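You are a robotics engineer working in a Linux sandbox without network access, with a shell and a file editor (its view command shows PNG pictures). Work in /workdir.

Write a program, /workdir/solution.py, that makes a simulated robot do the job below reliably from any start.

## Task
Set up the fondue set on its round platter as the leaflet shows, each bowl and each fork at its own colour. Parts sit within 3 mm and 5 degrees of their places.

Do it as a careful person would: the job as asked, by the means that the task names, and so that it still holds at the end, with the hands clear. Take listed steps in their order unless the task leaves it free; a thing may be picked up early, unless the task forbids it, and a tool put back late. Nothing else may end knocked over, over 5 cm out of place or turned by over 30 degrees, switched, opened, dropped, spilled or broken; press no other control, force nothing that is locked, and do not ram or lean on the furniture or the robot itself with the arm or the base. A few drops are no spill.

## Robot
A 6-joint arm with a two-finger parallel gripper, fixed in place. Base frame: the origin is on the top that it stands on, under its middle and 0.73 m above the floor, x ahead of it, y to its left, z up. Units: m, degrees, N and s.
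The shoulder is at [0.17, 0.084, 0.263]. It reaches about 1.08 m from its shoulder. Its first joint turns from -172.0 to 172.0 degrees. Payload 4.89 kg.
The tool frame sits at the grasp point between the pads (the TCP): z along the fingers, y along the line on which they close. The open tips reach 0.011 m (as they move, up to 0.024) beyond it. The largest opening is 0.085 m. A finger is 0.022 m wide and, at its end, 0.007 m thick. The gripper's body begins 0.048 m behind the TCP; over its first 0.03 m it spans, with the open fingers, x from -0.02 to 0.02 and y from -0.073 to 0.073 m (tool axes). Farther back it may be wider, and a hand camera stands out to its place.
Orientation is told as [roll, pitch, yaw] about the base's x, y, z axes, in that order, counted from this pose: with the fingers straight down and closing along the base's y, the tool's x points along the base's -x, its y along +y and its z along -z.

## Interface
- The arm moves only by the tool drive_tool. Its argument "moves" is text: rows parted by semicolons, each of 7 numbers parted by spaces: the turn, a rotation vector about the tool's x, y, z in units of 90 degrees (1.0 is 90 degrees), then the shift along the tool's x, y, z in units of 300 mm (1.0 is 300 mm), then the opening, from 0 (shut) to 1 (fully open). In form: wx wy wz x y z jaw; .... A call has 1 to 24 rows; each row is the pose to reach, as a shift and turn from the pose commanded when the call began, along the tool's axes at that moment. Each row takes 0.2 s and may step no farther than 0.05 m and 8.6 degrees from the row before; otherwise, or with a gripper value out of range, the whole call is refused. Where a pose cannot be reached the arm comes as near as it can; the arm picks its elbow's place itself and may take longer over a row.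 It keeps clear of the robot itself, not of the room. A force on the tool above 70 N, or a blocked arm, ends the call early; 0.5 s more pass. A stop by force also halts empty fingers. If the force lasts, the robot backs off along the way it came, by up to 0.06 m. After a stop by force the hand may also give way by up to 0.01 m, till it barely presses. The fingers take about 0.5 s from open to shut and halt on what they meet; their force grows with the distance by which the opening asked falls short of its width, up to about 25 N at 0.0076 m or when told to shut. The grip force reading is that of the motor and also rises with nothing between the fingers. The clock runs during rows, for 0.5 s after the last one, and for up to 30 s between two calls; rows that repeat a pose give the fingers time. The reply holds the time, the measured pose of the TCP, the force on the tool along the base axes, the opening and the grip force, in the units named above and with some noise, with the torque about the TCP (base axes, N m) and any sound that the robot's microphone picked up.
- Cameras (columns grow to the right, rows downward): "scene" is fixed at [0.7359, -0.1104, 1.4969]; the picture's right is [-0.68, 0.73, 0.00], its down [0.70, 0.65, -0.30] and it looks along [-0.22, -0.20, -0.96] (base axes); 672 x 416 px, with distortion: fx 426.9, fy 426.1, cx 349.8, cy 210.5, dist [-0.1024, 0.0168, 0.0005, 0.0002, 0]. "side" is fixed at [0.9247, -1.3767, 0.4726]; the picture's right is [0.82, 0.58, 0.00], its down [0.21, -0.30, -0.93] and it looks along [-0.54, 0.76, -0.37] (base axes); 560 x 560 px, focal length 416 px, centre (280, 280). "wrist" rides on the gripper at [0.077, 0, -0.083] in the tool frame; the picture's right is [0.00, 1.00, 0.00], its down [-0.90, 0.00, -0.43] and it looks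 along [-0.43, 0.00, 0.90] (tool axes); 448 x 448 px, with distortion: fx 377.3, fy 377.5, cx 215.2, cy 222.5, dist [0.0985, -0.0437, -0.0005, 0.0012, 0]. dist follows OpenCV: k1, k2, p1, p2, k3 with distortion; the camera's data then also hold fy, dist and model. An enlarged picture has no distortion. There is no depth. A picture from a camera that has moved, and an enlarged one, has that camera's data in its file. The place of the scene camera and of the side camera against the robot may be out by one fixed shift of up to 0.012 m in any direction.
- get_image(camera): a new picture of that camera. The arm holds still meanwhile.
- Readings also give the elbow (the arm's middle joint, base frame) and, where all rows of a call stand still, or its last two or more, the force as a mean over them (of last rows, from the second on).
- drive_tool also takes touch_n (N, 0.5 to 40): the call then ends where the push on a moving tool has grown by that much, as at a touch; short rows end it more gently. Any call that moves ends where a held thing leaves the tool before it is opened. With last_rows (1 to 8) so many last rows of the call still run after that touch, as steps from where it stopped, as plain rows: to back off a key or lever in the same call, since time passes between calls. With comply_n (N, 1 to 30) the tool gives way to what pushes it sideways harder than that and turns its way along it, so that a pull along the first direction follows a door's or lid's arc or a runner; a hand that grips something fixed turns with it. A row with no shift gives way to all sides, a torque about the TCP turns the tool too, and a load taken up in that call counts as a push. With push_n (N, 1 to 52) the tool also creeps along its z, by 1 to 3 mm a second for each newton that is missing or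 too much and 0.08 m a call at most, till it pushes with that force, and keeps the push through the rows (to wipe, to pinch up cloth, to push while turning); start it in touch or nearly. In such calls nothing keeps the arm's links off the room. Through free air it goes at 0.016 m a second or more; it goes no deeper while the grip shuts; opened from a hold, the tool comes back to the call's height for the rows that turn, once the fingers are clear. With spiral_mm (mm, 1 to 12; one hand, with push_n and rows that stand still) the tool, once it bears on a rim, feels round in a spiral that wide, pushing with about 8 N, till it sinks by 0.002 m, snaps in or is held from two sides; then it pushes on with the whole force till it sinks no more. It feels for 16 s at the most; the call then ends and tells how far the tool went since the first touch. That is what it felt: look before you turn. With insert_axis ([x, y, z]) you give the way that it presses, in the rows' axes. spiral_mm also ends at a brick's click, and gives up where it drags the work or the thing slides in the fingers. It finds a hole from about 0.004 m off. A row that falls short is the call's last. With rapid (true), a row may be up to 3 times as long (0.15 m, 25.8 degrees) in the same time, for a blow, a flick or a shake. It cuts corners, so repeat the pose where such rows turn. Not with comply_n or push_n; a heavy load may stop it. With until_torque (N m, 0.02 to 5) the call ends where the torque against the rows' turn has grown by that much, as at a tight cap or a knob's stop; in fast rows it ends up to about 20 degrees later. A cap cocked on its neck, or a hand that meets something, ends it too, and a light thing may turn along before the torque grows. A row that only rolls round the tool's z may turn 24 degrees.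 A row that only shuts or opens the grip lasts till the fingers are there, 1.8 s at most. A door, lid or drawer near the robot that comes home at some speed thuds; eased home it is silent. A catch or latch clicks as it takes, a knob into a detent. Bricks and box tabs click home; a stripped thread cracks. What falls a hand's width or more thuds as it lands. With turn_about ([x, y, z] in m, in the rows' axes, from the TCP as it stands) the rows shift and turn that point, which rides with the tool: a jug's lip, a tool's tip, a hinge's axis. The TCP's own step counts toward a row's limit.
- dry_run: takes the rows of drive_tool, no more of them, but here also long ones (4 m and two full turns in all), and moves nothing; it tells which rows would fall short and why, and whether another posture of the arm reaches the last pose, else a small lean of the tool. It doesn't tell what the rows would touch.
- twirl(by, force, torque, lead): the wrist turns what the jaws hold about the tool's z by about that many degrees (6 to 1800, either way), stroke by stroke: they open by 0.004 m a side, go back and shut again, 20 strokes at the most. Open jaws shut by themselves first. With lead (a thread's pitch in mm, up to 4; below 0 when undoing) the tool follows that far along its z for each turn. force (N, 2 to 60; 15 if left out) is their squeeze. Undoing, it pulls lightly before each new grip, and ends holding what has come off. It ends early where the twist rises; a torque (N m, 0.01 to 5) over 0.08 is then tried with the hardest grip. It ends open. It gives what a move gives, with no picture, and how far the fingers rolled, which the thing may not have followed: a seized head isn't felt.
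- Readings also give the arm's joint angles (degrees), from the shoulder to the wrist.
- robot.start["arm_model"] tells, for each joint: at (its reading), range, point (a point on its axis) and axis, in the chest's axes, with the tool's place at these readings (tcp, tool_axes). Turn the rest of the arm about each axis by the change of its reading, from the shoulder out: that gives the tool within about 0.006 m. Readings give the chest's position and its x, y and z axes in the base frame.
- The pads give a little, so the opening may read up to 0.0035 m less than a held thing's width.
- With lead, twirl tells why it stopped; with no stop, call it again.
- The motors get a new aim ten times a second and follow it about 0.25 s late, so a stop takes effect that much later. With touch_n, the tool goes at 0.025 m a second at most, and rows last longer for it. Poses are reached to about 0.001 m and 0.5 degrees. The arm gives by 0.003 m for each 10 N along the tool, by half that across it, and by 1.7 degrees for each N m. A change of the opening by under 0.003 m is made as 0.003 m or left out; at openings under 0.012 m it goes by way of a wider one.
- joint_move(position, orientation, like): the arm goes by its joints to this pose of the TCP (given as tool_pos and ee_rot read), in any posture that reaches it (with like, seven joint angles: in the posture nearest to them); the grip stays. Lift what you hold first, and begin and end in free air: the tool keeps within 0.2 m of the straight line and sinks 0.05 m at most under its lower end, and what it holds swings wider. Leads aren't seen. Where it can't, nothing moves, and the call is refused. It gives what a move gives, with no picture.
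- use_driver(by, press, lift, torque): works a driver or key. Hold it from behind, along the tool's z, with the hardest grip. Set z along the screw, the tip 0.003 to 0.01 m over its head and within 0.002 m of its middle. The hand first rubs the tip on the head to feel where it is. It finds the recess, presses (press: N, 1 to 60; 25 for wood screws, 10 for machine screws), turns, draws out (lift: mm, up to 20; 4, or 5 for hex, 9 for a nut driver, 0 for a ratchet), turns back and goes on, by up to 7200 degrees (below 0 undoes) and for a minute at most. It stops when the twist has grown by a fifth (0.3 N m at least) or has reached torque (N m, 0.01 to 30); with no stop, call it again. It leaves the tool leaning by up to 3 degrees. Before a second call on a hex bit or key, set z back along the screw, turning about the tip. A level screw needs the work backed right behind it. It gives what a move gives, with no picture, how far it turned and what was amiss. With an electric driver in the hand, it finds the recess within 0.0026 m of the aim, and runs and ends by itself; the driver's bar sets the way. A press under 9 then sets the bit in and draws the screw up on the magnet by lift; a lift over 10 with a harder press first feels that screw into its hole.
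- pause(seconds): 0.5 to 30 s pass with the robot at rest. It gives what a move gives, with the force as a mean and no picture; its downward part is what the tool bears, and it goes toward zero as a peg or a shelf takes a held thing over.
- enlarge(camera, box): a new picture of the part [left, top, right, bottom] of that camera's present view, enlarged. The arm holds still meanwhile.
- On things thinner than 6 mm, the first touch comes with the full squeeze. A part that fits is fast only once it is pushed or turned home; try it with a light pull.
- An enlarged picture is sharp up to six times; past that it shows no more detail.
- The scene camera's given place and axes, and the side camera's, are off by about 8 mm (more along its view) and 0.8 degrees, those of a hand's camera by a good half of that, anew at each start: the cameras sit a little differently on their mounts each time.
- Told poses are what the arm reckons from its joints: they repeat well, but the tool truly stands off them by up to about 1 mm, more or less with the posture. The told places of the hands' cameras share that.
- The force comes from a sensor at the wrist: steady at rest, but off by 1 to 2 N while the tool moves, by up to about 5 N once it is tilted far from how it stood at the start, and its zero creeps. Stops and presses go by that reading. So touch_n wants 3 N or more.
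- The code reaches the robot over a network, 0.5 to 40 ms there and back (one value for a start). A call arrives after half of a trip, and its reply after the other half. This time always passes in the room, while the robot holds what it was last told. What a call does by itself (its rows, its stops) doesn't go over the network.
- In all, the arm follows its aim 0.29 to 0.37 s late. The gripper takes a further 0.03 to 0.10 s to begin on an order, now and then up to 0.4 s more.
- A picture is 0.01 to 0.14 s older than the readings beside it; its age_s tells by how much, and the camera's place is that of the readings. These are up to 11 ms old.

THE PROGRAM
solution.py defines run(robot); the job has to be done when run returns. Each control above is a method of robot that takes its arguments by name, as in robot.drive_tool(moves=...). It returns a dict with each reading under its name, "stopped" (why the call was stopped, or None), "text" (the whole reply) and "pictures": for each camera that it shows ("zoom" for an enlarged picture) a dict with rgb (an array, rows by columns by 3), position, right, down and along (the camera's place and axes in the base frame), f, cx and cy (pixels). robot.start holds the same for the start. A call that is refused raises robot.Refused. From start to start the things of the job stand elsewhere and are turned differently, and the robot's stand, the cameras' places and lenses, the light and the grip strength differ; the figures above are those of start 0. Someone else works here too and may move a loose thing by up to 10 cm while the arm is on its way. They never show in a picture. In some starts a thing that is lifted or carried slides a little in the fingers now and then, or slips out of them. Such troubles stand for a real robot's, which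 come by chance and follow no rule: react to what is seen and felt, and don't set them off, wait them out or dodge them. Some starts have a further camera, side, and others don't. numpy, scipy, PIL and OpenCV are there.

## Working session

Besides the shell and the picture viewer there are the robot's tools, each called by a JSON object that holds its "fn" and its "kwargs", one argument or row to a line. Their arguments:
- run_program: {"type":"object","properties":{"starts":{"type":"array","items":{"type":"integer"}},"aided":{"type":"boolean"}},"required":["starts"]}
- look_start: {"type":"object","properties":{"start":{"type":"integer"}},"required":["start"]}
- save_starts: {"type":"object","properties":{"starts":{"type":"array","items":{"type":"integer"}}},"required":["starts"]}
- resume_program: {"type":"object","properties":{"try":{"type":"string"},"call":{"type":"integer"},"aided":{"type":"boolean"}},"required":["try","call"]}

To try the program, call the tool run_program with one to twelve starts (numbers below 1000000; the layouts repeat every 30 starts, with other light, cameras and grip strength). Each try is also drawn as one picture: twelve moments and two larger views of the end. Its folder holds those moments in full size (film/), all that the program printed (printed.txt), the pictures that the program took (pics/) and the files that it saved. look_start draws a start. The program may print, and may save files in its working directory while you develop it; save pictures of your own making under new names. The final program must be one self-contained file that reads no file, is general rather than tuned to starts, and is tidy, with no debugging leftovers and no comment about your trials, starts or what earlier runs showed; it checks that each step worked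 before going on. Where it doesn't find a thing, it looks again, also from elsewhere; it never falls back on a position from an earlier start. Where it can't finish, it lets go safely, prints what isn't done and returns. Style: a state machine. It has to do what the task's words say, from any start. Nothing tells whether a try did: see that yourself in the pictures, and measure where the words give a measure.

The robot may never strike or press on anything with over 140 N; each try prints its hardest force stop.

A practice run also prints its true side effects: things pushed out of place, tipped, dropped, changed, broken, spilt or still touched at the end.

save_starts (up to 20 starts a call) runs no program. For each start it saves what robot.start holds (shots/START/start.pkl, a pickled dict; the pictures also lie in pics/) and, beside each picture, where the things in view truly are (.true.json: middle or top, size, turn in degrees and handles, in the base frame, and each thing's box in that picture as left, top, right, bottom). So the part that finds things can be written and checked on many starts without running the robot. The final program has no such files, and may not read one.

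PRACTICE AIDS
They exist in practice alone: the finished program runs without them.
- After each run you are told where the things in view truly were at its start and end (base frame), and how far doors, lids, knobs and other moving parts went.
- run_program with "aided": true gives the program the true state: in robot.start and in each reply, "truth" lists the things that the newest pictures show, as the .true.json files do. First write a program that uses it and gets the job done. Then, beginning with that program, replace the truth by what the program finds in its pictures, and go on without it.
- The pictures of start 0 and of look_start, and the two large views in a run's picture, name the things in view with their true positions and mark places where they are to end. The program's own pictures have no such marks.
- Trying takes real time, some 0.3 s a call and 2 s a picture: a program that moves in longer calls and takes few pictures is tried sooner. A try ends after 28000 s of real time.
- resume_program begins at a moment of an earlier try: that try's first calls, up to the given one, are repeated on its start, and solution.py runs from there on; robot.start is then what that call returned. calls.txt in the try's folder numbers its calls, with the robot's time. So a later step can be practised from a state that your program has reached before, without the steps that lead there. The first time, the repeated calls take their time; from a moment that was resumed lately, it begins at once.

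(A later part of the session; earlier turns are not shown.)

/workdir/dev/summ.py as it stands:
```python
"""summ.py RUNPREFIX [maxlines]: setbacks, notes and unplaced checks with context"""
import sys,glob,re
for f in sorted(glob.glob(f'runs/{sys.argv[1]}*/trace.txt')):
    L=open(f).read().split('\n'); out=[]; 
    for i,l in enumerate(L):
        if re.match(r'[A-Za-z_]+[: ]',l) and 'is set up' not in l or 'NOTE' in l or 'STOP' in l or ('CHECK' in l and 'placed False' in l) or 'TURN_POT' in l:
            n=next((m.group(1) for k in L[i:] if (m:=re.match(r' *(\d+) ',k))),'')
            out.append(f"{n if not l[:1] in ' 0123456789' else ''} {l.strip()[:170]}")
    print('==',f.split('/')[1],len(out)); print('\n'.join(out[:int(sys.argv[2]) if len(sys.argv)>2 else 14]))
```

{"fn": "run_program", "kwargs": {
  "starts": [84,85,86,87,88,89,61,90,104,106,107,109],
  "aided": true
}}

```text
start 84: the program ran to its end; ended at 976 s after 545 calls; force stops 0; side effects: none; picture: runs/024_start84/film.png
truly, at the start (base frame, m): fondue platter middle [0.254, -0.473, 0.041], turned 89.0 degrees; spirit burner middle [0.407, -0.266, 0.023], turned 14.0 degrees; burner top middle [0.307, -0.264, 0.02], turned 90.0 degrees; iron pot stand middle [0.383, -0.759, 0.052], turned 89.0 degrees; fondue pot middle [0.122, -0.829, 0.05], turned 180.0 degrees; splash ring middle [0.379, -0.92, 0.022], turned 89.0 degrees; red sauce bowl middle [0.307, -0.112, 0.026], turned 90.0 degrees; red fondue fork middle [0.2, -0.17, 0.123], turned 90.0 degrees; yellow sauce bowl middle [0.395, -0.188, 0.026], turned 90.0 degrees; yellow fondue fork middle [0.2, -0.05, 0.123], turned 90.0 degrees; green sauce bowl middle [0.261, -0.021, 0.026], turned -31.0 degrees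; green fondue fork middle [0.2, -0.25, 0.123], turned 90.0 degrees; blue sauce bowl middle [0.395, -0.036, 0.026], turned 90.0 degrees; blue fondue fork middle [0.2, -0.09, 0.123], turned 90.0 degrees; white sauce bowl middle [0.478, -0.139, 0.018], turned -15.0 degrees; white fondue fork middle [0.2, -0.13, 0.123], turned 90.0 degrees
truly, at the end (base frame, m): fondue platter middle [0.254, -0.473, 0.041], turned 89.0 degrees; spirit burner middle [0.255, -0.473, 0.037], turned 28.0 degrees; burner top middle [0.254, -0.473, 0.057], turned 89.0 degrees; iron pot stand middle [0.48, -0.634, 0.048], turned -164.0 degrees; fondue pot middle [0.122, -0.829, 0.05], turned 180.0 degrees; splash ring middle [0.379, -0.92, 0.022], turned 89.0 degrees; red sauce bowl middle [0.146, -0.471, 0.04], turned 14.0 degrees; red fondue fork middle [0.2, -0.162, 0.123], turned 87.0 degrees; yellow sauce bowl middle [0.203, -0.378, 0.04], turned 14.0 degrees; yellow fondue fork middle [0.206, -0.042, 0.123], turned 87.0 degrees; green sauce bowl middle [0.31, -0.381, 0.04], turned -62.0 degrees; green fondue fork middle [0.196, -0.243, 0.123], turned 87.0 degrees; blue sauce bowl middle [0.362, -0.476, 0.04], turned 88.0 degrees; blue fondue fork middle [0.204, -0.082, 0.123], turned 87.0 degrees; white sauce bowl middle [0.306, -0.568, 0.04], turned -17.0 degrees; white fondue fork middle [0.202, -0.122, 0.123], turned 87.0 degrees
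undone: ['stand', 'pot', 'ring', 'red fork', 'purple fork', 'white fork', 'blue fork', 'yellow fork', 'green fork'] setbacks 40 calls 545 t 975.9

start 85: the program ran to its end; ended at 675 s after 473 calls; force stops 0; side effects: none; picture: runs/024_start85/film.png
truly, at the start (base frame, m): fondue platter middle [0.299, -0.478, 0.041], turned 89.0 degrees; spirit burner middle [0.443, -0.263, 0.023], turned 90.0 degrees; burner top middle [0.355, -0.263, 0.02], turned 90.0 degrees; iron pot stand middle [0.431, -0.741, 0.052], turned 92.0 degrees; fondue pot middle [0.215, -0.874, 0.052], turned -3.0 degrees; splash ring middle [0.438, -0.901, 0.022], turned 92.0 degrees; red sauce bowl middle [0.355, -0.111, 0.026], turned 90.0 degrees; red fondue fork middle [0.247, -0.17, 0.123], turned 90.0 degrees; yellow sauce bowl middle [0.443, -0.187, 0.026], turned 90.0 degrees; yellow fondue fork middle [0.247, -0.05, 0.123], turned 90.0 degrees; green sauce bowl middle [0.348, -0.03, 0.026], turned -97.0 degrees; green fondue fork middle [0.247, -0.25, 0.123], turned 90.0 degrees; blue sauce bowl middle [0.467, -0.031, 0.026], turned 77.0 degrees; blue fondue fork middle [0.247, -0.09, 0.123], turned 90.0 degrees; white sauce bowl middle [0.443, -0.111, 0.026], turned 90.0 degrees; white fondue fork middle [0.247, -0.13, 0.123], turned 90.0 degrees
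truly, at the end (base frame, m): fondue platter middle [0.299, -0.478, 0.041], turned 89.0 degrees; spirit burner middle [0.3, -0.477, 0.037], turned 119.0 degrees; burner top middle [0.3, -0.478, 0.057], turned 89.0 degrees; iron pot stand middle [0.299, -0.478, 0.066], turned 90.0 degrees; fondue pot middle [0.324, -0.437, 0.145], turned 58.0 degrees; splash ring middle [0.299, -0.478, 0.195], turned 88.0 degrees; red sauce bowl middle [0.192, -0.476, 0.04], turned 44.0 degrees; red fondue fork middle [0.188, -0.413, 0.137], turned 89.0 degrees; yellow sauce bowl middle [0.246, -0.384, 0.04], turned 15.0 degrees; yellow fondue fork middle [0.296, -0.352, 0.137], turned 90.0 degrees; green sauce bowl middle [0.356, -0.385, 0.04], turned -83.0 degrees; green fondue fork middle [0.406, -0.416, 0.137], turned 93.0 degrees; blue sauce bowl middle [0.407, -0.48, 0.04], turned 77.0 degrees; blue fondue fork middle [0.404, -0.542, 0.137], turned 89.0 degrees; white sauce bowl middle [0.352, -0.571, 0.04], turned 149.0 degrees; white fondue fork middle [0.294, -0.603, 0.137], turned 88.0 degrees
undone: [] setbacks 0 calls 473 t 675.1

start 86: the program ran to its end; ended at 763 s after 553 calls; force stops 0; side effects: none; picture: runs/024_start86/film.png
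truly, at the start (base frame, m): fondue platter middle [0.292, -0.476, 0.041], turned 88.0 degrees; spirit burner middle [0.527, -0.136, 0.015], turned 59.0 degrees; burner top middle [0.534, -0.249, 0.012], turned -64.0 degrees; iron pot stand middle [0.424, -0.721, 0.052], turned 90.0 degrees; fondue pot middle [0.183, -0.86, 0.051], turned -167.0 degrees; splash ring middle [0.454, -0.906, 0.022], turned 71.0 degrees; red sauce bowl middle [0.355, -0.111, 0.026], turned 90.0 degrees; red fondue fork middle [0.247, -0.17, 0.123], turned 90.0 degrees; yellow sauce bowl middle [0.436, -0.233, 0.026], turned -65.0 degrees; yellow fondue fork middle [0.247, -0.05, 0.123], turned 90.0 degrees; green sauce bowl middle [0.355, -0.035, 0.026], turned 90.0 degrees; green fondue fork middle [0.247, -0.25, 0.123], turned 90.0 degrees; blue sauce bowl middle [0.52, -0.014, 0.018], turned -7.0 degrees; blue fondue fork middle [0.247, -0.09, 0.123], turned 90.0 degrees; white sauce bowl middle [0.443, -0.111, 0.026], turned 90.0 degrees; white fondue fork middle [0.247, -0.13, 0.123], turned 90.0 degrees
truly, at the end (base frame, m): fondue platter middle [0.292, -0.476, 0.041], turned 88.0 degrees; spirit burner middle [0.292, -0.477, 0.037], turned 57.0 degrees; burner top middle [0.292, -0.477, 0.057], turned -47.0 degrees; iron pot stand middle [0.292, -0.476, 0.066], turned 87.0 degrees; fondue pot middle [0.317, -0.436, 0.145], turned 58.0 degrees; splash ring middle [0.291, -0.477, 0.195], turned 88.0 degrees; red sauce bowl middle [0.184, -0.473, 0.04], turned 28.0 degrees; red fondue fork middle [0.182, -0.409, 0.137], turned 89.0 degrees; yellow sauce bowl middle [0.241, -0.381, 0.04], turned -143.0 degrees; yellow fondue fork middle [0.294, -0.35, 0.137], turned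 88.0 degrees; green sauce bowl middle [0.35, -0.385, 0.04], turned 13.0 degrees; green fondue fork middle [0.4, -0.417, 0.137], turned 88.0 degrees; blue sauce bowl middle [0.4, -0.48, 0.04], turned -10.0 degrees; blue fondue fork middle [0.395, -0.543, 0.137], turned 89.0 degrees; white sauce bowl middle [0.343, -0.572, 0.04], turned 133.0 degrees; white fondue fork middle [0.284, -0.602, 0.137], turned 88.0 degrees
undone: [] setbacks 0 calls 553 t 763.4

start 87: the program ran to its end; ended at 321 s after 228 calls; force stops 0; side effects: none; picture: runs/024_start87/film.png
truly, at the start (base frame, m): fondue platter middle [0.296, -0.435, 0.041], turned 90.0 degrees; spirit burner middle [0.443, -0.213, 0.023], turned 90.0 degrees; burner top middle [0.355, -0.213, 0.02], turned 90.0 degrees; iron pot stand middle [0.435, -0.709, 0.052], turned 85.0 degrees; fondue pot middle [0.202, -0.774, 0.052], turned -16.0 degrees; splash ring middle [0.442, -0.869, 0.022], turned 100.0 degrees; red sauce bowl middle [0.355, -0.061, 0.026], turned 90.0 degrees; red fondue fork middle [0.247, -0.12, 0.123], turned 90.0 degrees; yellow sauce bowl middle [0.546, -0.197, 0.018], turned 150.0 degrees; yellow fondue fork middle [0.247, 0.0, 0.123], turned 90.0 degrees; green sauce bowl middle [0.355, 0.015, 0.026], turned 90.0 degrees; green fondue fork middle [0.247, -0.2, 0.123], turned 90.0 degrees; blue sauce bowl middle [0.443, 0.015, 0.026], turned 90.0 degrees; blue fondue fork middle [0.247, -0.04, 0.123], turned 90.0 degrees; white sauce bowl middle [0.527, -0.052, 0.018], turned 37.0 degrees; white fondue fork middle [0.247, -0.08, 0.123], turned 90.0 degrees
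truly, at the end (base frame, m): fondue platter middle [0.296, -0.435, 0.041], turned 90.0 degrees; spirit burner middle [0.443, -0.213, 0.023], turned 90.0 degrees; burner top middle [0.355, -0.213, 0.02], turned 90.0 degrees; iron pot stand middle [0.435, -0.709, 0.052], turned 85.0 degrees; fondue pot middle [0.202, -0.774, 0.052], turned -16.0 degrees; splash ring middle [0.442, -0.869, 0.022], turned 100.0 degrees; red sauce bowl middle [0.355, -0.061, 0.026], turned 90.0 degrees; red fondue fork middle [0.247, -0.12, 0.123], turned 90.0 degrees; yellow sauce bowl middle [0.546, -0.197, 0.018], turned 150.0 degrees; yellow fondue fork middle [0.247, 0.0, 0.123], turned 90.0 degrees; green sauce bowl middle [0.355, 0.015, 0.026], turned 90.0 degrees; green fondue fork middle [0.247, -0.2, 0.123], turned 90.0 degrees; blue sauce bowl middle [0.443, 0.015, 0.026], turned 90.0 degrees; blue fondue fork middle [0.247, -0.04, 0.123], turned 90.0 degrees; white sauce bowl middle [0.527, -0.052, 0.018], turned 37.0 degrees; white fondue fork middle [0.247, -0.08, 0.123], turned 90.0 degrees
undone: ['burner', 'top', 'red bowl', 'purple bowl', 'white bowl', 'blue bowl', 'yellow bowl', 'green bowl', 'stand', 'pot', 'ring', 'red fork', 'purple fork', 'white fork', 'blue fork', 'yellow fork', 'green fork'] setbacks 41 calls 228 t 320.6

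start 88: the program ran to its end; ended at 698 s after 507 calls; force stops 0; side effects: none; picture: runs/024_start88/film.png
truly, at the start (base frame, m): fondue platter middle [0.294, -0.481, 0.041], turned 92.0 degrees; spirit burner middle [0.443, -0.263, 0.023], turned 90.0 degrees; burner top middle [0.355, -0.263, 0.02], turned 90.0 degrees; iron pot stand middle [0.422, -0.734, 0.052], turned 92.0 degrees; fondue pot middle [0.265, -0.8, 0.051], turned 92.0 degrees; splash ring middle [0.488, -0.911, 0.022], turned -177.0 degrees; red sauce bowl middle [0.355, -0.111, 0.026], turned 90.0 degrees; red fondue fork middle [0.247, -0.17, 0.123], turned 90.0 degrees; yellow sauce bowl middle [0.443, -0.187, 0.026], turned 90.0 degrees; yellow fondue fork middle [0.247, -0.05, 0.123], turned 90.0 degrees; green sauce bowl middle [0.329, -0.021, 0.026], turned -63.0 degrees; green fondue fork middle [0.247, -0.25, 0.123], turned 90.0 degrees; blue sauce bowl middle [0.44, -0.009, 0.026], turned -177.0 degrees; blue fondue fork middle [0.247, -0.09, 0.123], turned 90.0 degrees; white sauce bowl middle [0.509, -0.091, 0.018], turned 86.0 degrees; white fondue fork middle [0.247, -0.13, 0.123], turned 90.0 degrees
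truly, at the end (base frame, m): fondue platter middle [0.294, -0.481, 0.041], turned 92.0 degrees; spirit burner middle [0.294, -0.481, 0.037], turned 123.0 degrees; burner top middle [0.294, -0.482, 0.057], turned 47.0 degrees; iron pot stand middle [0.294, -0.482, 0.066], turned 92.0 degrees; fondue pot middle [0.315, -0.44, 0.145], turned 63.0 degrees; splash ring middle [0.293, -0.482, 0.195], turned -88.0 degrees; red sauce bowl middle [0.186, -0.486, 0.04], turned 33.0 degrees; red fondue fork middle [0.179, -0.423, 0.137], turned 92.0 degrees; yellow sauce bowl middle [0.236, -0.391, 0.04], turned 18.0 degrees; yellow fondue fork middle [0.285, -0.356, 0.137], turned 99.0 degrees; green sauce bowl middle [0.344, -0.386, 0.04], turned -106.0 degrees; green fondue fork middle [0.397, -0.414, 0.137], turned 93.0 degrees; blue sauce bowl middle [0.402, -0.477, 0.04], turned 170.0 degrees; blue fondue fork middle [0.402, -0.54, 0.137], turned 93.0 degrees; white sauce bowl middle [0.351, -0.572, 0.04], turned 89.0 degrees; white fondue fork middle [0.296, -0.607, 0.137], turned 101.0 degrees
undone: [] setbacks 0 calls 507 t 698.4

start 89: the program ran to its end; ended at 758 s after 525 calls; force stops 0; side effects: none; picture: runs/024_start89/film.png
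truly, at the start (base frame, m): fondue platter middle [0.288, -0.479, 0.041], turned 90.0 degrees; spirit burner middle [0.443, -0.263, 0.023], turned 90.0 degrees; burner top middle [0.355, -0.263, 0.02], turned 90.0 degrees; iron pot stand middle [0.45, -0.726, 0.052], turned 165.0 degrees; fondue pot middle [0.225, -0.862, 0.051], turned 84.0 degrees; splash ring middle [0.439, -0.933, 0.022], turned -21.0 degrees; red sauce bowl middle [0.355, -0.111, 0.026], turned 90.0 degrees; red fondue fork middle [0.247, -0.17, 0.123], turned 90.0 degrees; yellow sauce bowl middle [0.443, -0.187, 0.026], turned 90.0 degrees; yellow fondue fork middle [0.247, -0.05, 0.123], turned 90.0 degrees; green sauce bowl middle [0.366, -0.018, 0.026], turned 179.0 degrees; green fondue fork middle [0.247, -0.25, 0.123], turned 90.0 degrees; blue sauce bowl middle [0.513, -0.015, 0.018], turned 172.0 degrees; blue fondue fork middle [0.247, -0.09, 0.123], turned 90.0 degrees; white sauce bowl middle [0.533, -0.13, 0.018], turned 105.0 degrees; white fondue fork middle [0.247, -0.13, 0.123], turned 90.0 degrees
truly, at the end (base frame, m): fondue platter middle [0.288, -0.48, 0.041], turned 90.0 degrees; spirit burner middle [0.288, -0.48, 0.037], turned 90.0 degrees; burner top middle [0.288, -0.48, 0.057], turned 90.0 degrees; iron pot stand middle [0.288, -0.48, 0.066], turned -150.0 degrees; fondue pot middle [0.313, -0.438, 0.145], turned 60.0 degrees; splash ring middle [0.287, -0.48, 0.195], turned -30.0 degrees; red sauce bowl middle [0.18, -0.48, 0.04], turned 29.0 degrees; red fondue fork middle [0.176, -0.417, 0.137], turned 90.0 degrees; yellow sauce bowl middle [0.233, -0.386, 0.04], turned 15.0 degrees; yellow fondue fork middle [0.285, -0.354, 0.137], turned 91.0 degrees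; green sauce bowl middle [0.342, -0.387, 0.04], turned 164.0 degrees; green fondue fork middle [0.394, -0.416, 0.137], turned 90.0 degrees; blue sauce bowl middle [0.396, -0.479, 0.04], turned 172.0 degrees; blue fondue fork middle [0.394, -0.543, 0.137], turned 90.0 degrees; white sauce bowl middle [0.341, -0.573, 0.04], turned 76.0 degrees; white fondue fork middle [0.285, -0.606, 0.137], turned 90.0 degrees
undone: [] setbacks 0 calls 525 t 757.7

start 61: the program ran to its end; ended at 699 s after 487 calls; force stops 0; side effects: none; picture: runs/024_start61/film.png
truly, at the start (base frame, m): fondue platter middle [0.266, -0.47, 0.041], turned 90.0 degrees; spirit burner middle [0.385, -0.264, 0.023], turned 89.0 degrees; burner top middle [0.298, -0.263, 0.02], turned 89.0 degrees; iron pot stand middle [0.457, -0.727, 0.049], turned -102.0 degrees; fondue pot middle [0.111, -0.835, 0.05], turned 166.0 degrees; splash ring middle [0.369, -0.926, 0.022], turned 71.0 degrees; red sauce bowl middle [0.3, -0.111, 0.026], turned 89.0 degrees; red fondue fork middle [0.192, -0.167, 0.123], turned 89.0 degrees; yellow sauce bowl middle [0.387, -0.188, 0.026], turned 89.0 degrees; yellow fondue fork middle [0.194, -0.047, 0.123], turned 89.0 degrees; green sauce bowl middle [0.267, -0.017, 0.026], turned -152.0 degrees; green fondue fork middle [0.19, -0.247, 0.123], turned 89.0 degrees; blue sauce bowl middle [0.417, -0.02, 0.026], turned -137.0 degrees; blue fondue fork middle [0.193, -0.087, 0.123], turned 89.0 degrees; white sauce bowl middle [0.388, -0.112, 0.026], turned 89.0 degrees; white fondue fork middle [0.192, -0.127, 0.123], turned 89.0 degrees
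truly, at the end (base frame, m): fondue platter middle [0.266, -0.47, 0.041], turned 90.0 degrees; spirit burner middle [0.266, -0.47, 0.037], turned 90.0 degrees; burner top middle [0.266, -0.47, 0.057], turned 90.0 degrees; iron pot stand middle [0.266, -0.47, 0.066], turned -150.0 degrees; fondue pot middle [0.29, -0.428, 0.145], turned 61.0 degrees; splash ring middle [0.266, -0.47, 0.195], turned 92.0 degrees; red sauce bowl middle [0.159, -0.471, 0.04], turned 30.0 degrees; red fondue fork middle [0.154, -0.407, 0.137], turned 92.0 degrees; yellow sauce bowl middle [0.212, -0.377, 0.04], turned 15.0 degrees; yellow fondue fork middle [0.262, -0.344, 0.137], turned 92.0 degrees; green sauce bowl middle [0.32, -0.376, 0.04], turned 162.0 degrees; green fondue fork middle [0.372, -0.406, 0.137], turned 90.0 degrees; blue sauce bowl middle [0.374, -0.469, 0.04], turned -136.0 degrees; blue fondue fork middle [0.373, -0.532, 0.137], turned 91.0 degrees; white sauce bowl middle [0.322, -0.562, 0.04], turned 150.0 degrees; white fondue fork middle [0.264, -0.596, 0.137], turned 89.0 degrees
undone: [] setbacks 0 calls 487 t 699.3

start 90: the program ran to its end; ended at 794 s after 563 calls; force stops 0; side effects: none; picture: runs/024_start90/film.png
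truly, at the start (base frame, m): fondue platter middle [0.29, -0.48, 0.041], turned 90.0 degrees; spirit burner middle [0.445, -0.264, 0.023], turned 90.0 degrees; burner top middle [0.357, -0.264, 0.02], turned 90.0 degrees; iron pot stand middle [0.419, -0.749, 0.052], turned 99.0 degrees; fondue pot middle [0.183, -0.881, 0.049], turned -97.0 degrees; splash ring middle [0.47, -0.934, 0.022], turned -90.0 degrees; red sauce bowl middle [0.357, -0.112, 0.026], turned 90.0 degrees; red fondue fork middle [0.25, -0.17, 0.123], turned 90.0 degrees; yellow sauce bowl middle [0.52, -0.207, 0.018], turned -88.0 degrees; yellow fondue fork middle [0.25, -0.05, 0.123], turned 90.0 degrees; green sauce bowl middle [0.357, -0.036, 0.026], turned 90.0 degrees; green fondue fork middle [0.25, -0.25, 0.123], turned 90.0 degrees; blue sauce bowl middle [0.52, -0.02, 0.018], turned -174.0 degrees; blue fondue fork middle [0.25, -0.09, 0.123], turned 90.0 degrees; white sauce bowl middle [0.445, -0.112, 0.026], turned 90.0 degrees; white fondue fork middle [0.25, -0.13, 0.123], turned 90.0 degrees
truly, at the end (base frame, m): fondue platter middle [0.29, -0.48, 0.041], turned 90.0 degrees; spirit burner middle [0.29, -0.48, 0.037], turned 72.0 degrees; burner top middle [0.291, -0.48, 0.057], turned 90.0 degrees; iron pot stand middle [0.29, -0.48, 0.066], turned 90.0 degrees; fondue pot middle [0.314, -0.439, 0.145], turned 59.0 degrees; splash ring middle [0.289, -0.479, 0.195], turned -150.0 degrees; red sauce bowl middle [0.182, -0.48, 0.04], turned 45.0 degrees; red fondue fork middle [0.178, -0.417, 0.137], turned 90.0 degrees; yellow sauce bowl middle [0.236, -0.386, 0.04], turned -87.0 degrees; yellow fondue fork middle [0.287, -0.353, 0.137], turned 81.0 degrees; green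 sauce bowl middle [0.343, -0.386, 0.04], turned 16.0 degrees; green fondue fork middle [0.396, -0.417, 0.137], turned 89.0 degrees; blue sauce bowl middle [0.397, -0.48, 0.04], turned -179.0 degrees; blue fondue fork middle [0.396, -0.543, 0.137], turned 90.0 degrees; white sauce bowl middle [0.344, -0.573, 0.04], turned 120.0 degrees; white fondue fork middle [0.287, -0.606, 0.137], turned 91.0 degrees
undone: [] setbacks 2 calls 563 t 794.0

start 104: the program ran to its end; ended at 766 s after 530 calls; force stops 0; side effects: none; picture: runs/024_start104/film.png
truly, at the start (base frame, m): fondue platter middle [0.31, -0.49, 0.041], turned 89.0 degrees; spirit burner middle [0.468, -0.254, 0.023], turned 38.0 degrees; burner top middle [0.335, -0.265, 0.02], turned -171.0 degrees; iron pot stand middle [0.423, -0.734, 0.052], turned 90.0 degrees; fondue pot middle [0.208, -0.878, 0.051], turned 115.0 degrees; splash ring middle [0.461, -0.919, 0.022], turned -86.0 degrees; red sauce bowl middle [0.343, -0.101, 0.026], turned -29.0 degrees; red fondue fork middle [0.247, -0.17, 0.123], turned 90.0 degrees; yellow sauce bowl middle [0.536, -0.16, 0.018], turned 97.0 degrees; yellow fondue fork middle [0.247, -0.05, 0.123], turned 90.0 degrees; green sauce bowl middle [0.34, -0.017, 0.026], turned -85.0 degrees; green fondue fork middle [0.247, -0.25, 0.123], turned 90.0 degrees; blue sauce bowl middle [0.443, -0.035, 0.026], turned 90.0 degrees; blue fondue fork middle [0.247, -0.09, 0.123], turned 90.0 degrees; white sauce bowl middle [0.443, -0.111, 0.026], turned 90.0 degrees; white fondue fork middle [0.247, -0.13, 0.123], turned 90.0 degrees
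truly, at the end (base frame, m): fondue platter middle [0.31, -0.49, 0.041], turned 89.0 degrees; spirit burner middle [0.31, -0.49, 0.037], turned 21.0 degrees; burner top middle [0.31, -0.49, 0.057], turned -136.0 degrees; iron pot stand middle [0.31, -0.49, 0.066], turned 89.0 degrees; fondue pot middle [0.335, -0.448, 0.145], turned 59.0 degrees; splash ring middle [0.31, -0.49, 0.195], turned -91.0 degrees; red sauce bowl middle [0.202, -0.488, 0.04], turned -104.0 degrees; red fondue fork middle [0.198, -0.425, 0.137], turned 89.0 degrees; yellow sauce bowl middle [0.257, -0.395, 0.04], turned -29.0 degrees; yellow fondue fork middle [0.309, -0.364, 0.137], turned 95.0 degrees; green sauce bowl middle [0.365, -0.397, 0.04], turned -144.0 degrees; green fondue fork middle [0.417, -0.428, 0.137], turned 89.0 degrees; blue sauce bowl middle [0.418, -0.491, 0.04], turned 85.0 degrees; blue fondue fork middle [0.415, -0.554, 0.137], turned 91.0 degrees; white sauce bowl middle [0.362, -0.584, 0.04], turned 89.0 degrees; white fondue fork middle [0.304, -0.615, 0.137], turned 90.0 degrees
undone: [] setbacks 2 calls 530 t 766.2

start 106: the program ran to its end; ended at 764 s after 558 calls; force stops 0; side effects: none; picture: runs/024_start106/film.png
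truly, at the start (base frame, m): fondue platter middle [0.301, -0.478, 0.041], turned 95.0 degrees; spirit burner middle [0.418, -0.26, 0.023], turned 84.0 degrees; burner top middle [0.537, -0.162, 0.012], turned -14.0 degrees; iron pot stand middle [0.439, -0.749, 0.052], turned 85.0 degrees; fondue pot middle [0.171, -0.89, 0.051], turned -156.0 degrees; splash ring middle [0.423, -0.909, 0.022], turned 85.0 degrees; red sauce bowl middle [0.369, -0.131, 0.026], turned -172.0 degrees; red fondue fork middle [0.247, -0.17, 0.123], turned 90.0 degrees; yellow sauce bowl middle [0.443, -0.187, 0.026], turned 90.0 degrees; yellow fondue fork middle [0.246, -0.05, 0.123], turned 90.0 degrees; green sauce bowl middle [0.374, -0.013, 0.026], turned -165.0 degrees; green fondue fork middle [0.247, -0.25, 0.123], turned 90.0 degrees; blue sauce bowl middle [0.456, -0.012, 0.026], turned -78.0 degrees; blue fondue fork middle [0.247, -0.09, 0.123], turned 90.0 degrees; white sauce bowl middle [0.443, -0.111, 0.026], turned 90.0 degrees; white fondue fork middle [0.247, -0.13, 0.123], turned 90.0 degrees
truly, at the end (base frame, m): fondue platter middle [0.301, -0.478, 0.041], turned 95.0 degrees; spirit burner middle [0.3, -0.478, 0.037], turned 92.0 degrees; burner top middle [0.301, -0.479, 0.057], turned 4.0 degrees; iron pot stand middle [0.301, -0.479, 0.066], turned 95.0 degrees; fondue pot middle [0.321, -0.435, 0.145], turned 65.0 degrees; splash ring middle [0.3, -0.479, 0.195], turned 97.0 degrees; red sauce bowl middle [0.194, -0.488, 0.04], turned 121.0 degrees; red fondue fork middle [0.184, -0.425, 0.137], turned 94.0 degrees; yellow sauce bowl middle [0.239, -0.39, 0.04], turned 50.0 degrees; yellow fondue fork middle [0.288, -0.353, 0.137], turned 95.0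 degrees; green sauce bowl middle [0.347, -0.381, 0.04], turned -160.0 degrees; green fondue fork middle [0.402, -0.407, 0.137], turned 94.0 degrees; blue sauce bowl middle [0.409, -0.471, 0.04], turned -93.0 degrees; blue fondue fork middle [0.411, -0.533, 0.137], turned 97.0 degrees; white sauce bowl middle [0.363, -0.567, 0.04], turned 110.0 degrees; white fondue fork middle [0.307, -0.604, 0.137], turned 96.0 degrees
undone: [] setbacks 2 calls 558 t 763.5

start 107: the program ran to its end; ended at 906 s after 528 calls; force stops 2, the hardest at 103 N; side effects: fon leaflet is still touched; picture: runs/024_start107/film.png
truly, at the start (base frame, m): fondue platter middle [0.31, -0.435, 0.041], turned 93.0 degrees; spirit burner middle [0.522, -0.171, 0.015], turned -12.0 degrees; burner top middle [0.355, -0.213, 0.02], turned 90.0 degrees; iron pot stand middle [0.43, -0.681, 0.052], turned 90.0 degrees; fondue pot middle [0.14, -0.74, 0.042], turned -174.0 degrees; splash ring middle [0.457, -0.878, 0.022], turned 131.0 degrees; red sauce bowl middle [0.355, -0.061, 0.026], turned 90.0 degrees; red fondue fork middle [0.247, -0.12, 0.123], turned 90.0 degrees; yellow sauce bowl middle [0.443, -0.137, 0.026], turned 90.0 degrees; yellow fondue fork middle [0.247, 0.0, 0.123], turned 90.0 degrees; green sauce bowl middle [0.393, 0.036, 0.026], turned 134.0 degrees; green fondue fork middle [0.247, -0.2, 0.123], turned 90.0 degrees; blue sauce bowl middle [0.517, 0.027, 0.018], turned -132.0 degrees; blue fondue fork middle [0.247, -0.04, 0.123], turned 90.0 degrees; white sauce bowl middle [0.443, -0.061, 0.026], turned 90.0 degrees; white fondue fork middle [0.247, -0.08, 0.123], turned 90.0 degrees
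truly, at the end (base frame, m): fondue platter middle [0.312, -0.436, 0.041], turned 94.0 degrees; spirit burner middle [0.313, -0.436, 0.037], turned 6.0 degrees; burner top middle [0.312, -0.436, 0.057], turned 94.0 degrees; iron pot stand middle [0.312, -0.435, 0.066], turned 94.0 degrees; fondue pot middle [0.356, -0.629, 0.054], turned -170.0 degrees; splash ring middle [0.457, -0.878, 0.022], turned 131.0 degrees; red sauce bowl middle [0.205, -0.444, 0.04], turned 49.0 degrees; red fondue fork middle [0.247, -0.124, 0.123], turned 92.0 degrees; yellow sauce bowl middle [0.252, -0.347, 0.04], turned -26.0 degrees; yellow fondue fork middle [0.243, -0.003, 0.123], turned 92.0 degrees; green sauce bowl middle [0.36, -0.339, 0.04], turned 138.0 degrees; green fondue fork middle [0.251, -0.204, 0.123], turned 92.0 degrees; blue sauce bowl middle [0.42, -0.429, 0.04], turned -128.0 degrees; blue fondue fork middle [0.244, -0.043, 0.123], turned 92.0 degrees; white sauce bowl middle [0.373, -0.524, 0.04], turned 92.0 degrees; white fondue fork middle [0.246, -0.083, 0.123], turned 93.0 degrees
undone: ['purple bowl', 'white bowl', 'blue bowl', 'green bowl', 'pot', 'ring', 'red fork', 'purple fork', 'white fork', 'blue fork', 'yellow fork', 'green fork'] setbacks 40 calls 528 t 906.2

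start 109: the program ran to its end; ended at 813 s after 552 calls; force stops 0; side effects: none; picture: runs/024_start109/film.png
truly, at the start (base frame, m): fondue platter middle [0.298, -0.476, 0.041], turned 91.0 degrees; spirit burner middle [0.536, -0.161, 0.015], turned -85.0 degrees; burner top middle [0.355, -0.263, 0.02], turned 90.0 degrees; iron pot stand middle [0.43, -0.74, 0.052], turned 95.0 degrees; fondue pot middle [0.262, -0.812, 0.051], turned 97.0 degrees; splash ring middle [0.504, -0.926, 0.021], turned 51.0 degrees; red sauce bowl middle [0.355, -0.111, 0.026], turned 90.0 degrees; red fondue fork middle [0.247, -0.17, 0.123], turned 90.0 degrees; yellow sauce bowl middle [0.443, -0.187, 0.026], turned 90.0 degrees; yellow fondue fork middle [0.247, -0.05, 0.123], turned 90.0 degrees; green sauce bowl middle [0.355, -0.035, 0.026], turned 90.0 degrees; green fondue fork middle [0.247, -0.25, 0.123], turned 90.0 degrees; blue sauce bowl middle [0.493, -0.022, 0.024], turned 108.0 degrees; blue fondue fork middle [0.247, -0.09, 0.123], turned 90.0 degrees; white sauce bowl middle [0.443, -0.111, 0.026], turned 90.0 degrees; white fondue fork middle [0.247, -0.13, 0.123], turned 90.0 degrees
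truly, at the end (base frame, m): fondue platter middle [0.298, -0.476, 0.041], turned 91.0 degrees; spirit burner middle [0.299, -0.476, 0.037], turned -83.0 degrees; burner top middle [0.298, -0.476, 0.057], turned 91.0 degrees; iron pot stand middle [0.298, -0.476, 0.066], turned 91.0 degrees; fondue pot middle [0.321, -0.434, 0.145], turned 62.0 degrees; splash ring middle [0.299, -0.476, 0.195], turned 151.0 degrees; red sauce bowl middle [0.19, -0.479, 0.04], turned 17.0 degrees; red fondue fork middle [0.24, -0.168, 0.123], turned 89.0 degrees; yellow sauce bowl middle [0.242, -0.384, 0.04], turned 17.0 degrees; yellow fondue fork middle [0.292, -0.35, 0.137], turned 92.0 degrees; green sauce bowl middle [0.35, -0.381, 0.04], turned 16.0 degrees; green fondue fork middle [0.402, -0.41, 0.137], turned 92.0 degrees; blue sauce bowl middle [0.406, -0.473, 0.04], turned 107.0 degrees; blue fondue fork middle [0.405, -0.536, 0.137], turned 92.0 degrees; white sauce bowl middle [0.355, -0.568, 0.04], turned 122.0 degrees; white fondue fork middle [0.254, -0.632, 0.022], turned 136.0 degrees
undone: ['red fork', 'white fork'] setbacks 40 calls 552 t 813.4
```

```bash
cd /workdir; python3 dev/summ.py 024 6 2>&1 | cut -c1-170; echo; head -14 runs/024_start87/trace.txt | cut -c1-170
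```

```text
== 024_start104 2
61 GRASP: the fingers met something on their way to the burner
118 GRASP: the yellow bowl is not where it was seen
== 024_start106 5
74 LOWER: the burner does not go down into its place
 STOP 225 stopped in row 5: the held thing left the tool; the commanded pose is now the measured one [-2.1, 0.4, -0.4] [0.4167, -0.1296, 0.0858] 0.0
224 LIFT: stopped in row 5: the held thing left the tool; the commanded pose is now the measured one
 345 CHECK     cpu 0.6 pot [ 300.9 -478.3  102.7] t0.0 gap 26.0 [vs truth [-0.9  1.6  0.3] y0.3 t0] err [1.  0.5 0.  1.6] placed False
 349 TURN_POT  cpu 0.1 pot [ 300.9 -478.3  102.7] t0.0 gap 66.4 [vs truth [-0.9  1.6  0.3] y1.3 t0]
== 024_start107 16
 STOP 295 stopped in row 13: the force on the tool passed its limit at 103 N (the readings are from after the  [0.0, -0.6, -4.1] [0.2331, -0.5695, 0.2183] 0.0031
293 CARRY: stopped in row 13: the force on the tool passed its limit at 103 N (the readings are from after the stop); the commanded pose is now the measured one
 NOTE 316 the wrist leant on something, up to 19 N
 NOTE 317 the wrist leant on something, up to 17 N
300 LOWER: the pot does not go down into its place
329 CARRY: there is no free way
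== 024_start109 4
479 CHECK: the white fork is not where it was seen
 479 CHECK     cpu 1.4 white fork [ 300.7 -601.8   22. ] t0.0 gap 25.3 [vs truth [ 46.7  30.2 115. ] y0.0 t95] err [0.4 0.1 0.  0. ] placed False
539 Giving up: the white fork was not found
550 Not done: the red fork is not in its place; the white fork is not in its place
== 024_start61 0

== 024_start84 12
 STOP 110 stopped in row 5: the held thing left the tool; the commanded pose is now the measured one [-1.0, 0.8, 0.1] [0.5326, -0.1455, 0.1109] 0.0
108 CARRY: stopped in row 5: the held thing left the tool; the commanded pose is now the measured one
 STOP 272 stopped in row 6: the held thing left the tool; the commanded pose is now the measured one [0.3, -0.1, -0.5] [0.491, -0.555, 0.1829] 0.0
270 CARRY: stopped in row 6: the held thing left the tool; the commanded pose is now the measured one
280 APPROACH: the stand is not where it was seen
322 APPROACH: the stand is not where it was seen
== 024_start85 0

== 024_start86 0

== 024_start87 42
21 SURVEY: there is no place to look from
26 SURVEY: there is no place to look from
31 SURVEY: there is no place to look from
36 SURVEY: there is no place to look from
41 SURVEY: there is no place to look from
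46 SURVEY: there is no place to look from
== 024_start88 0

== 024_start89 2
 310 CHECK     cpu 0.6 pot [ 288.6 -480.5  103.3] t0.0 gap 25.9 [vs truth [ 1.  -0.8  0.9] y0.1 t0] err [0.6 0.9 0.  1.8] placed False
 314 TURN_POT  cpu 0.1 pot [ 288.6 -480.5  103.3] t0.0 gap 66.2 [vs truth [ 2.  -0.8  0.9] y-0.9 t0]
== 024_start90 4
 STOP 33 stopped in row 5: the held thing left the tool; the commanded pose is now the measured one [0.3, 0.1, -0.8] [0.5188, -0.0205, 0.0779] 0.0097
32 LIFT: stopped in row 5: the held thing left the tool; the commanded pose is now the measured one
 STOP 102 stopped in row 5: the held thing left the tool; the commanded pose is now the measured one [0.1, -0.6, -1.0] [0.4936, -0.2634, 0.0862] 0.0
101 LIFT: stopped in row 5: the held thing left the tool; the commanded pose is now the measured one

   0 FIND_RACK cpu 1.0 rack [ 246. -105.    0.] yaw 0.6 pulled 0.000
   7 FIND_PLATTER cpu 1.3 
   9 CALIBRATE cpu19.3 doubt: stand, pot, ring cam [-0.8  2.5 -1.1] [ 0.05  0.7  -0.05] leaflet 108 [vs truth [ 0.3 -0.1 -0.2] y-0.0 t0]
SURVEY: there is no place to look from
  21 SURVEY    cpu 0.1 doubt: stand, pot, ring
  23 RECOVER   cpu 0.0 
SURVEY: there is no place to look from
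  26 SURVEY    cpu 0.1 doubt: stand, pot, ring
  28 RECOVER   cpu 0.0 
SURVEY: there is no place to look from
  31 SURVEY    cpu 0.1 doubt: stand, pot, ring
  33 RECOVER   cpu 0.0 
SURVEY: there is no place to look from
  36 SURVEY    cpu 0.1 doubt: stand, pot, ring
```

```bash
cd /workdir && grep -n -A22 "CHOOSE.* stand" runs/024_start84/trace.txt | head -40 | cut -c1-170; echo; grep -A42 "CHOOSE.* pot" runs/024_start107/trace.txt | head -52 | cut -c1-190
```

```text
97: 257 CHOOSE    cpu 0.5 stand [ 383.3 -757.2    8.2] t0.0 gap 51.8 [vs truth [0.3 1.8 0.2] y-0.3 t0]
98- 257 APPROACH  cpu 1.0 stand [ 383.4 -757.7    8.7] t0.0 gap 33.8 [vs truth [0.4 1.3 0.7] y-0.2 t0] lean [ 0. -0.] yaw -46
99- 264 GRASP     cpu 0.3 stand [ 383.4 -757.7    8.7] t0.0 gap 14.8 [vs truth [ 0.4 -0.7  0.7] y0.8 t0]
100- 268 LIFT      cpu 0.2 stand [ 382.9 -755.3   53.5] t0.7 gap 14.8 [vs truth [-0.7  1.4  0.5] y-1.4 t0]
101-   STOP 272 stopped in row 6: the held thing left the tool; the commanded pose is now the measured one [0.3, -0.1, -0.5] [0.491, -0.555, 0.1829] 0.0
102-CARRY: stopped in row 6: the held thing left the tool; the commanded pose is now the measured one
103- 270 CARRY     cpu 0.3 stand [ 382.9 -755.3   53.5] t0.7 gap 0.0 [vs truth [ -96.7 -121.6   49.5] y10.6 t176] lean [-0. -0.] yaw -45
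104- 272 RECOVER   cpu 0.0 stand [ 449.5 -595.8    3. ] t0.0 gap 33.8 [vs truth [-30.5  38.2  -1. ] y12.0 t176]
105- 276 SURVEY    cpu 0.5 doubt: 
106- 280 SURVEY    cpu 0.0 doubt: 
107: 280 CHOOSE    cpu 0.5 stand [ 473.2 -589.1   -2.6] t17.8 gap 33.8 [vs truth [-12.5  32.7  -8.7] y15.0 t176]
108-APPROACH: the stand is not where it was seen
109- 280 APPROACH  cpu 0.4 stand [ 473.2 -589.1   -2.6] t17.8 gap 33.8 [vs truth [-12.5  32.7  -8.7] y15.0 t176] lean [5. 9.] yaw -31
110- 284 RECOVER   cpu 0.0 stand [ 473.2 -589.1   -2.6] t17.8 gap 33.8 [vs truth [-12.5  32.7  -8.7] y15.0 t176]
111- 288 SURVEY    cpu 0.8 doubt: stand
112- 292 SURVEY    cpu 2.7 doubt: stand
113- 296 SURVEY    cpu 2.5 doubt: stand
114- 300 SURVEY    cpu 5.2 doubt: stand
115- 305 SURVEY    cpu 2.6 doubt: stand
116- 309 SURVEY    cpu 2.9 doubt: stand
117- 313 SURVEY    cpu 2.0 doubt: stand
118- 318 SURVEY    cpu 0.3 doubt: 
119- 322 SURVEY    cpu 0.0 doubt: 
120: 322 CHOOSE    cpu 0.6 stand [ 484.4 -596.9   -3.3] t22.7 gap 33.8 [vs truth [-10.2  28.3 -10.7] y16.8 t176]
121-APPROACH: the stand is not where it was seen
122- 322 APPROACH  cpu 0.4 stand [ 484.4 -596.9   -3.3] t22.7 gap 33.8 [vs truth [-10.2  28.3 -10.7] y16.8 t176] lean [5. 9.] yaw -31
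123- 326 RECOVER   cpu 0.0 stand [ 484.4 -596.9   -3.3] t22.7 gap 33.8 [vs truth [-10.2  28.3 -10.7] y16.8 t176]
124- 330 SURVEY    cpu 0.8 doubt: stand
125- 334 SURVEY    cpu 2.6 doubt: stand
126- 338 SURVEY    cpu 2.7 doubt: stand
127- 342 SURVEY    cpu 4.5 doubt: stand
128- 347 SURVEY    cpu 2.6 doubt: stand
129- 351 SURVEY    cpu 2.9 doubt: stand
130- 355 SURVEY    cpu 2.1 doubt: stand
131- 360 SURVEY    cpu 0.3 doubt: 
132- 364 SURVEY    cpu 0.0 doubt: 
133: 364 CHOOSE    cpu 0.5 stand [ 493.9 -623.3   -5.6] t24.2 gap 33.8 [vs truth [ -3.5  15.3 -13.4] y18.9 t176]
134-APPROACH: the stand is not where it was seen
135- 364 APPROACH  cpu 0.4 stand [ 493.9 -623.3   -5.6] t24.2 gap 33.8 [vs truth [ -3.5  15.3 -13.4] y18.9 t176] lean [5. 9.] yaw -32
136- 368 RECOVER   cpu 0.0 stand [ 493.9 -623.3   -5.6] t24.2 gap 33.8 [vs truth [ -3.5  15.3 -13.4] y18.9 t176]

 280 CHOOSE    cpu 0.3 pot [ 196.4 -736.5    9.6] t10.4 gap 34.1 [vs truth [ 1.8 -1.8  0.8] y0.6 t10]
 280 APPROACH  cpu 1.0 pot [ 195.  -733.6    9.1] t10.0 gap 26.0 [vs truth [0.7 0.6 0.7] y0.8 t10] lean [9. 1.] yaw -37
 287 GRASP     cpu 0.5 pot [ 194.7 -733.3    9.3] t9.7 gap 5.6 [vs truth [ 1.6 -0.2  0.1] y-5.3 t14]
 291 LIFT      cpu 0.1 pot [ 191.  -731.7   52.8] t9.5 gap 5.6 [vs truth [-1.6 -2.4 -2.1] y-1.4 t14]
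   STOP 295 stopped in row 13: the force on the tool passed its limit at 103 N (the readings are from after the  [0.0, -0.6, -4.1] [0.2331, -0.5695, 0.2183] 0.0031
CARRY: stopped in row 13: the force on the tool passed its limit at 103 N (the readings are from after the stop); the commanded pose is now the measured one
 293 CARRY     cpu 0.2 pot [ 195.  -725.7   59.3] t13.7 gap 3.1 [vs truth [-105.3 -147.2  -59.7] y56.0 t47] lean [11. -5.] yaw -109
 295 RECOVER   cpu 0.0 pot [ 195.  -725.7   59.3] t13.7 gap 3.1 [vs truth [-105.3 -149.2  -88.7] y57.0 t45]
 297 CARRY     cpu 2.5 pot [ 265.9 -430.2  176.5] t28.8 gap 2.8 [vs truth [-2.7  0.2 13.9] y-2.4 t19] lean [  4. -16.] yaw -169
   NOTE 316 the wrist leant on something, up to 19 N 
   NOTE 317 the wrist leant on something, up to 17 N 
LOWER: the pot does not go down into its place
 300 LOWER     cpu 1.9 pot [ 316.2 -429.4  127.3] t1.6 gap 2.8 [vs truth [-0.6  1.8 -0.9] y-0.4 t5] err [ 2.5 24.8  1.6  0.7] placed False
 327 RECOVER   cpu 0.0 pot [ 316.2 -429.4  127.3] t1.6 gap 2.8 [vs truth [  0.4   0.8 -30.9] y-0.4 t5]
CARRY: there is no free way
 329 CARRY     cpu 0.1 pot [ 316.9 -427.9  156.1] t2.2 gap 2.8 [vs truth [ 0.9  2.1 -1.7] y0.3 t5] lean [ 13. -62.] yaw -173
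 330 RECOVER   cpu 0.0 pot [ 316.9 -427.9  156.1] t2.2 gap 2.8 [vs truth [  0.9   1.1 -31.7] y0.3 t5]
CARRY: there is no free way
 332 CARRY     cpu 0.1 pot [ 316.  -427.1  186.2] t2.3 gap 2.8 [vs truth [ 0.1  1.9 -1.7] y0.1 t5] lean [ 13. -62.] yaw -173
 333 RECOVER   cpu 0.0 pot [ 316.  -427.1  186.2] t2.3 gap 2.8 [vs truth [  0.1   0.9 -31.7] y0.1 t5]
CARRY: there is no free way
 335 CARRY     cpu 0.1 pot [ 317.7 -425.5  214.6] t3.1 gap 2.8 [vs truth [ 1.4  1.9 -2.6] y0.7 t5] lean [ 13. -62.] yaw -173
 336 RECOVER   cpu 0.0 pot [ 317.7 -425.5  214.6] t3.1 gap 3.1 [vs truth [  1.4   0.9 -32.6] y0.7 t6]
CARRY: there is no free way
 338 CARRY     cpu 0.1 pot [ 318.6 -424.2  243.2] t3.9 gap 3.1 [vs truth [ 2.1  1.9 -3.5] y1.3 t6] lean [ 13. -62.] yaw -173
 339 RECOVER   cpu 0.0 pot [ 320.1 -432.7   22. ] t0.0 gap 26.0 [vs truth [  4.2   5.9 -83.5] y-1.8 t8]
 345 SURVEY    cpu 2.7 doubt: red bowl, purple bowl, white bowl, stand
 349 SURVEY    cpu 1.7 doubt: red bowl, purple bowl, white bowl, stand
 353 SURVEY    cpu 1.9 doubt: red bowl, purple bowl, stand
 357 SURVEY    cpu 0.0 doubt: purple bowl, stand
 357 SURVEY    cpu 1.2 doubt: purple bowl, stand
 361 SURVEY    cpu 1.6 doubt: purple bowl, stand
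 365 SURVEY    cpu 0.0 doubt: stand
 365 SURVEY    cpu 5.2 doubt: stand
 369 SURVEY    cpu 5.7 doubt: stand
 373 SURVEY    cpu 0.0 doubt: 
 373 SURVEY    cpu 0.0 doubt: 
 373 CHOOSE    cpu 0.3 white bowl [ 368.2 -519.7   22.6] t0.0 gap 26.0 [vs truth [-3.8  3.3  0.6] y0.0 t0]
   STOP 374 stopped in row 9: the force on the tool passed its limit at 83 N (the readings are from after the st [-1.5, 4.2, 5.7] [0.3529, -0.5345, 0.195] 0.0291
APPROACH: stopped in row 9: the force on the tool passed its limit at 83 N (the readings are from after the stop); the commanded pose is now the measured one
 373 APPROACH  cpu 0.4 white bowl [ 368.2 -519.7   22.6] t0.0 gap 29.1 [vs truth [-3.8  2.3  0.6] y0.0 t0] lean [-6.  3.] yaw 88
 374 RECOVER   cpu 0.0 white bowl [ 368.2 -519.7   22.6] t0.0 gap 70.1 [vs truth [-3.8  2.3  0.6] y0.0 t0]
 378 SURVEY    cpu 8.8 doubt: purple bowl, white bowl, green bowl, stand
```

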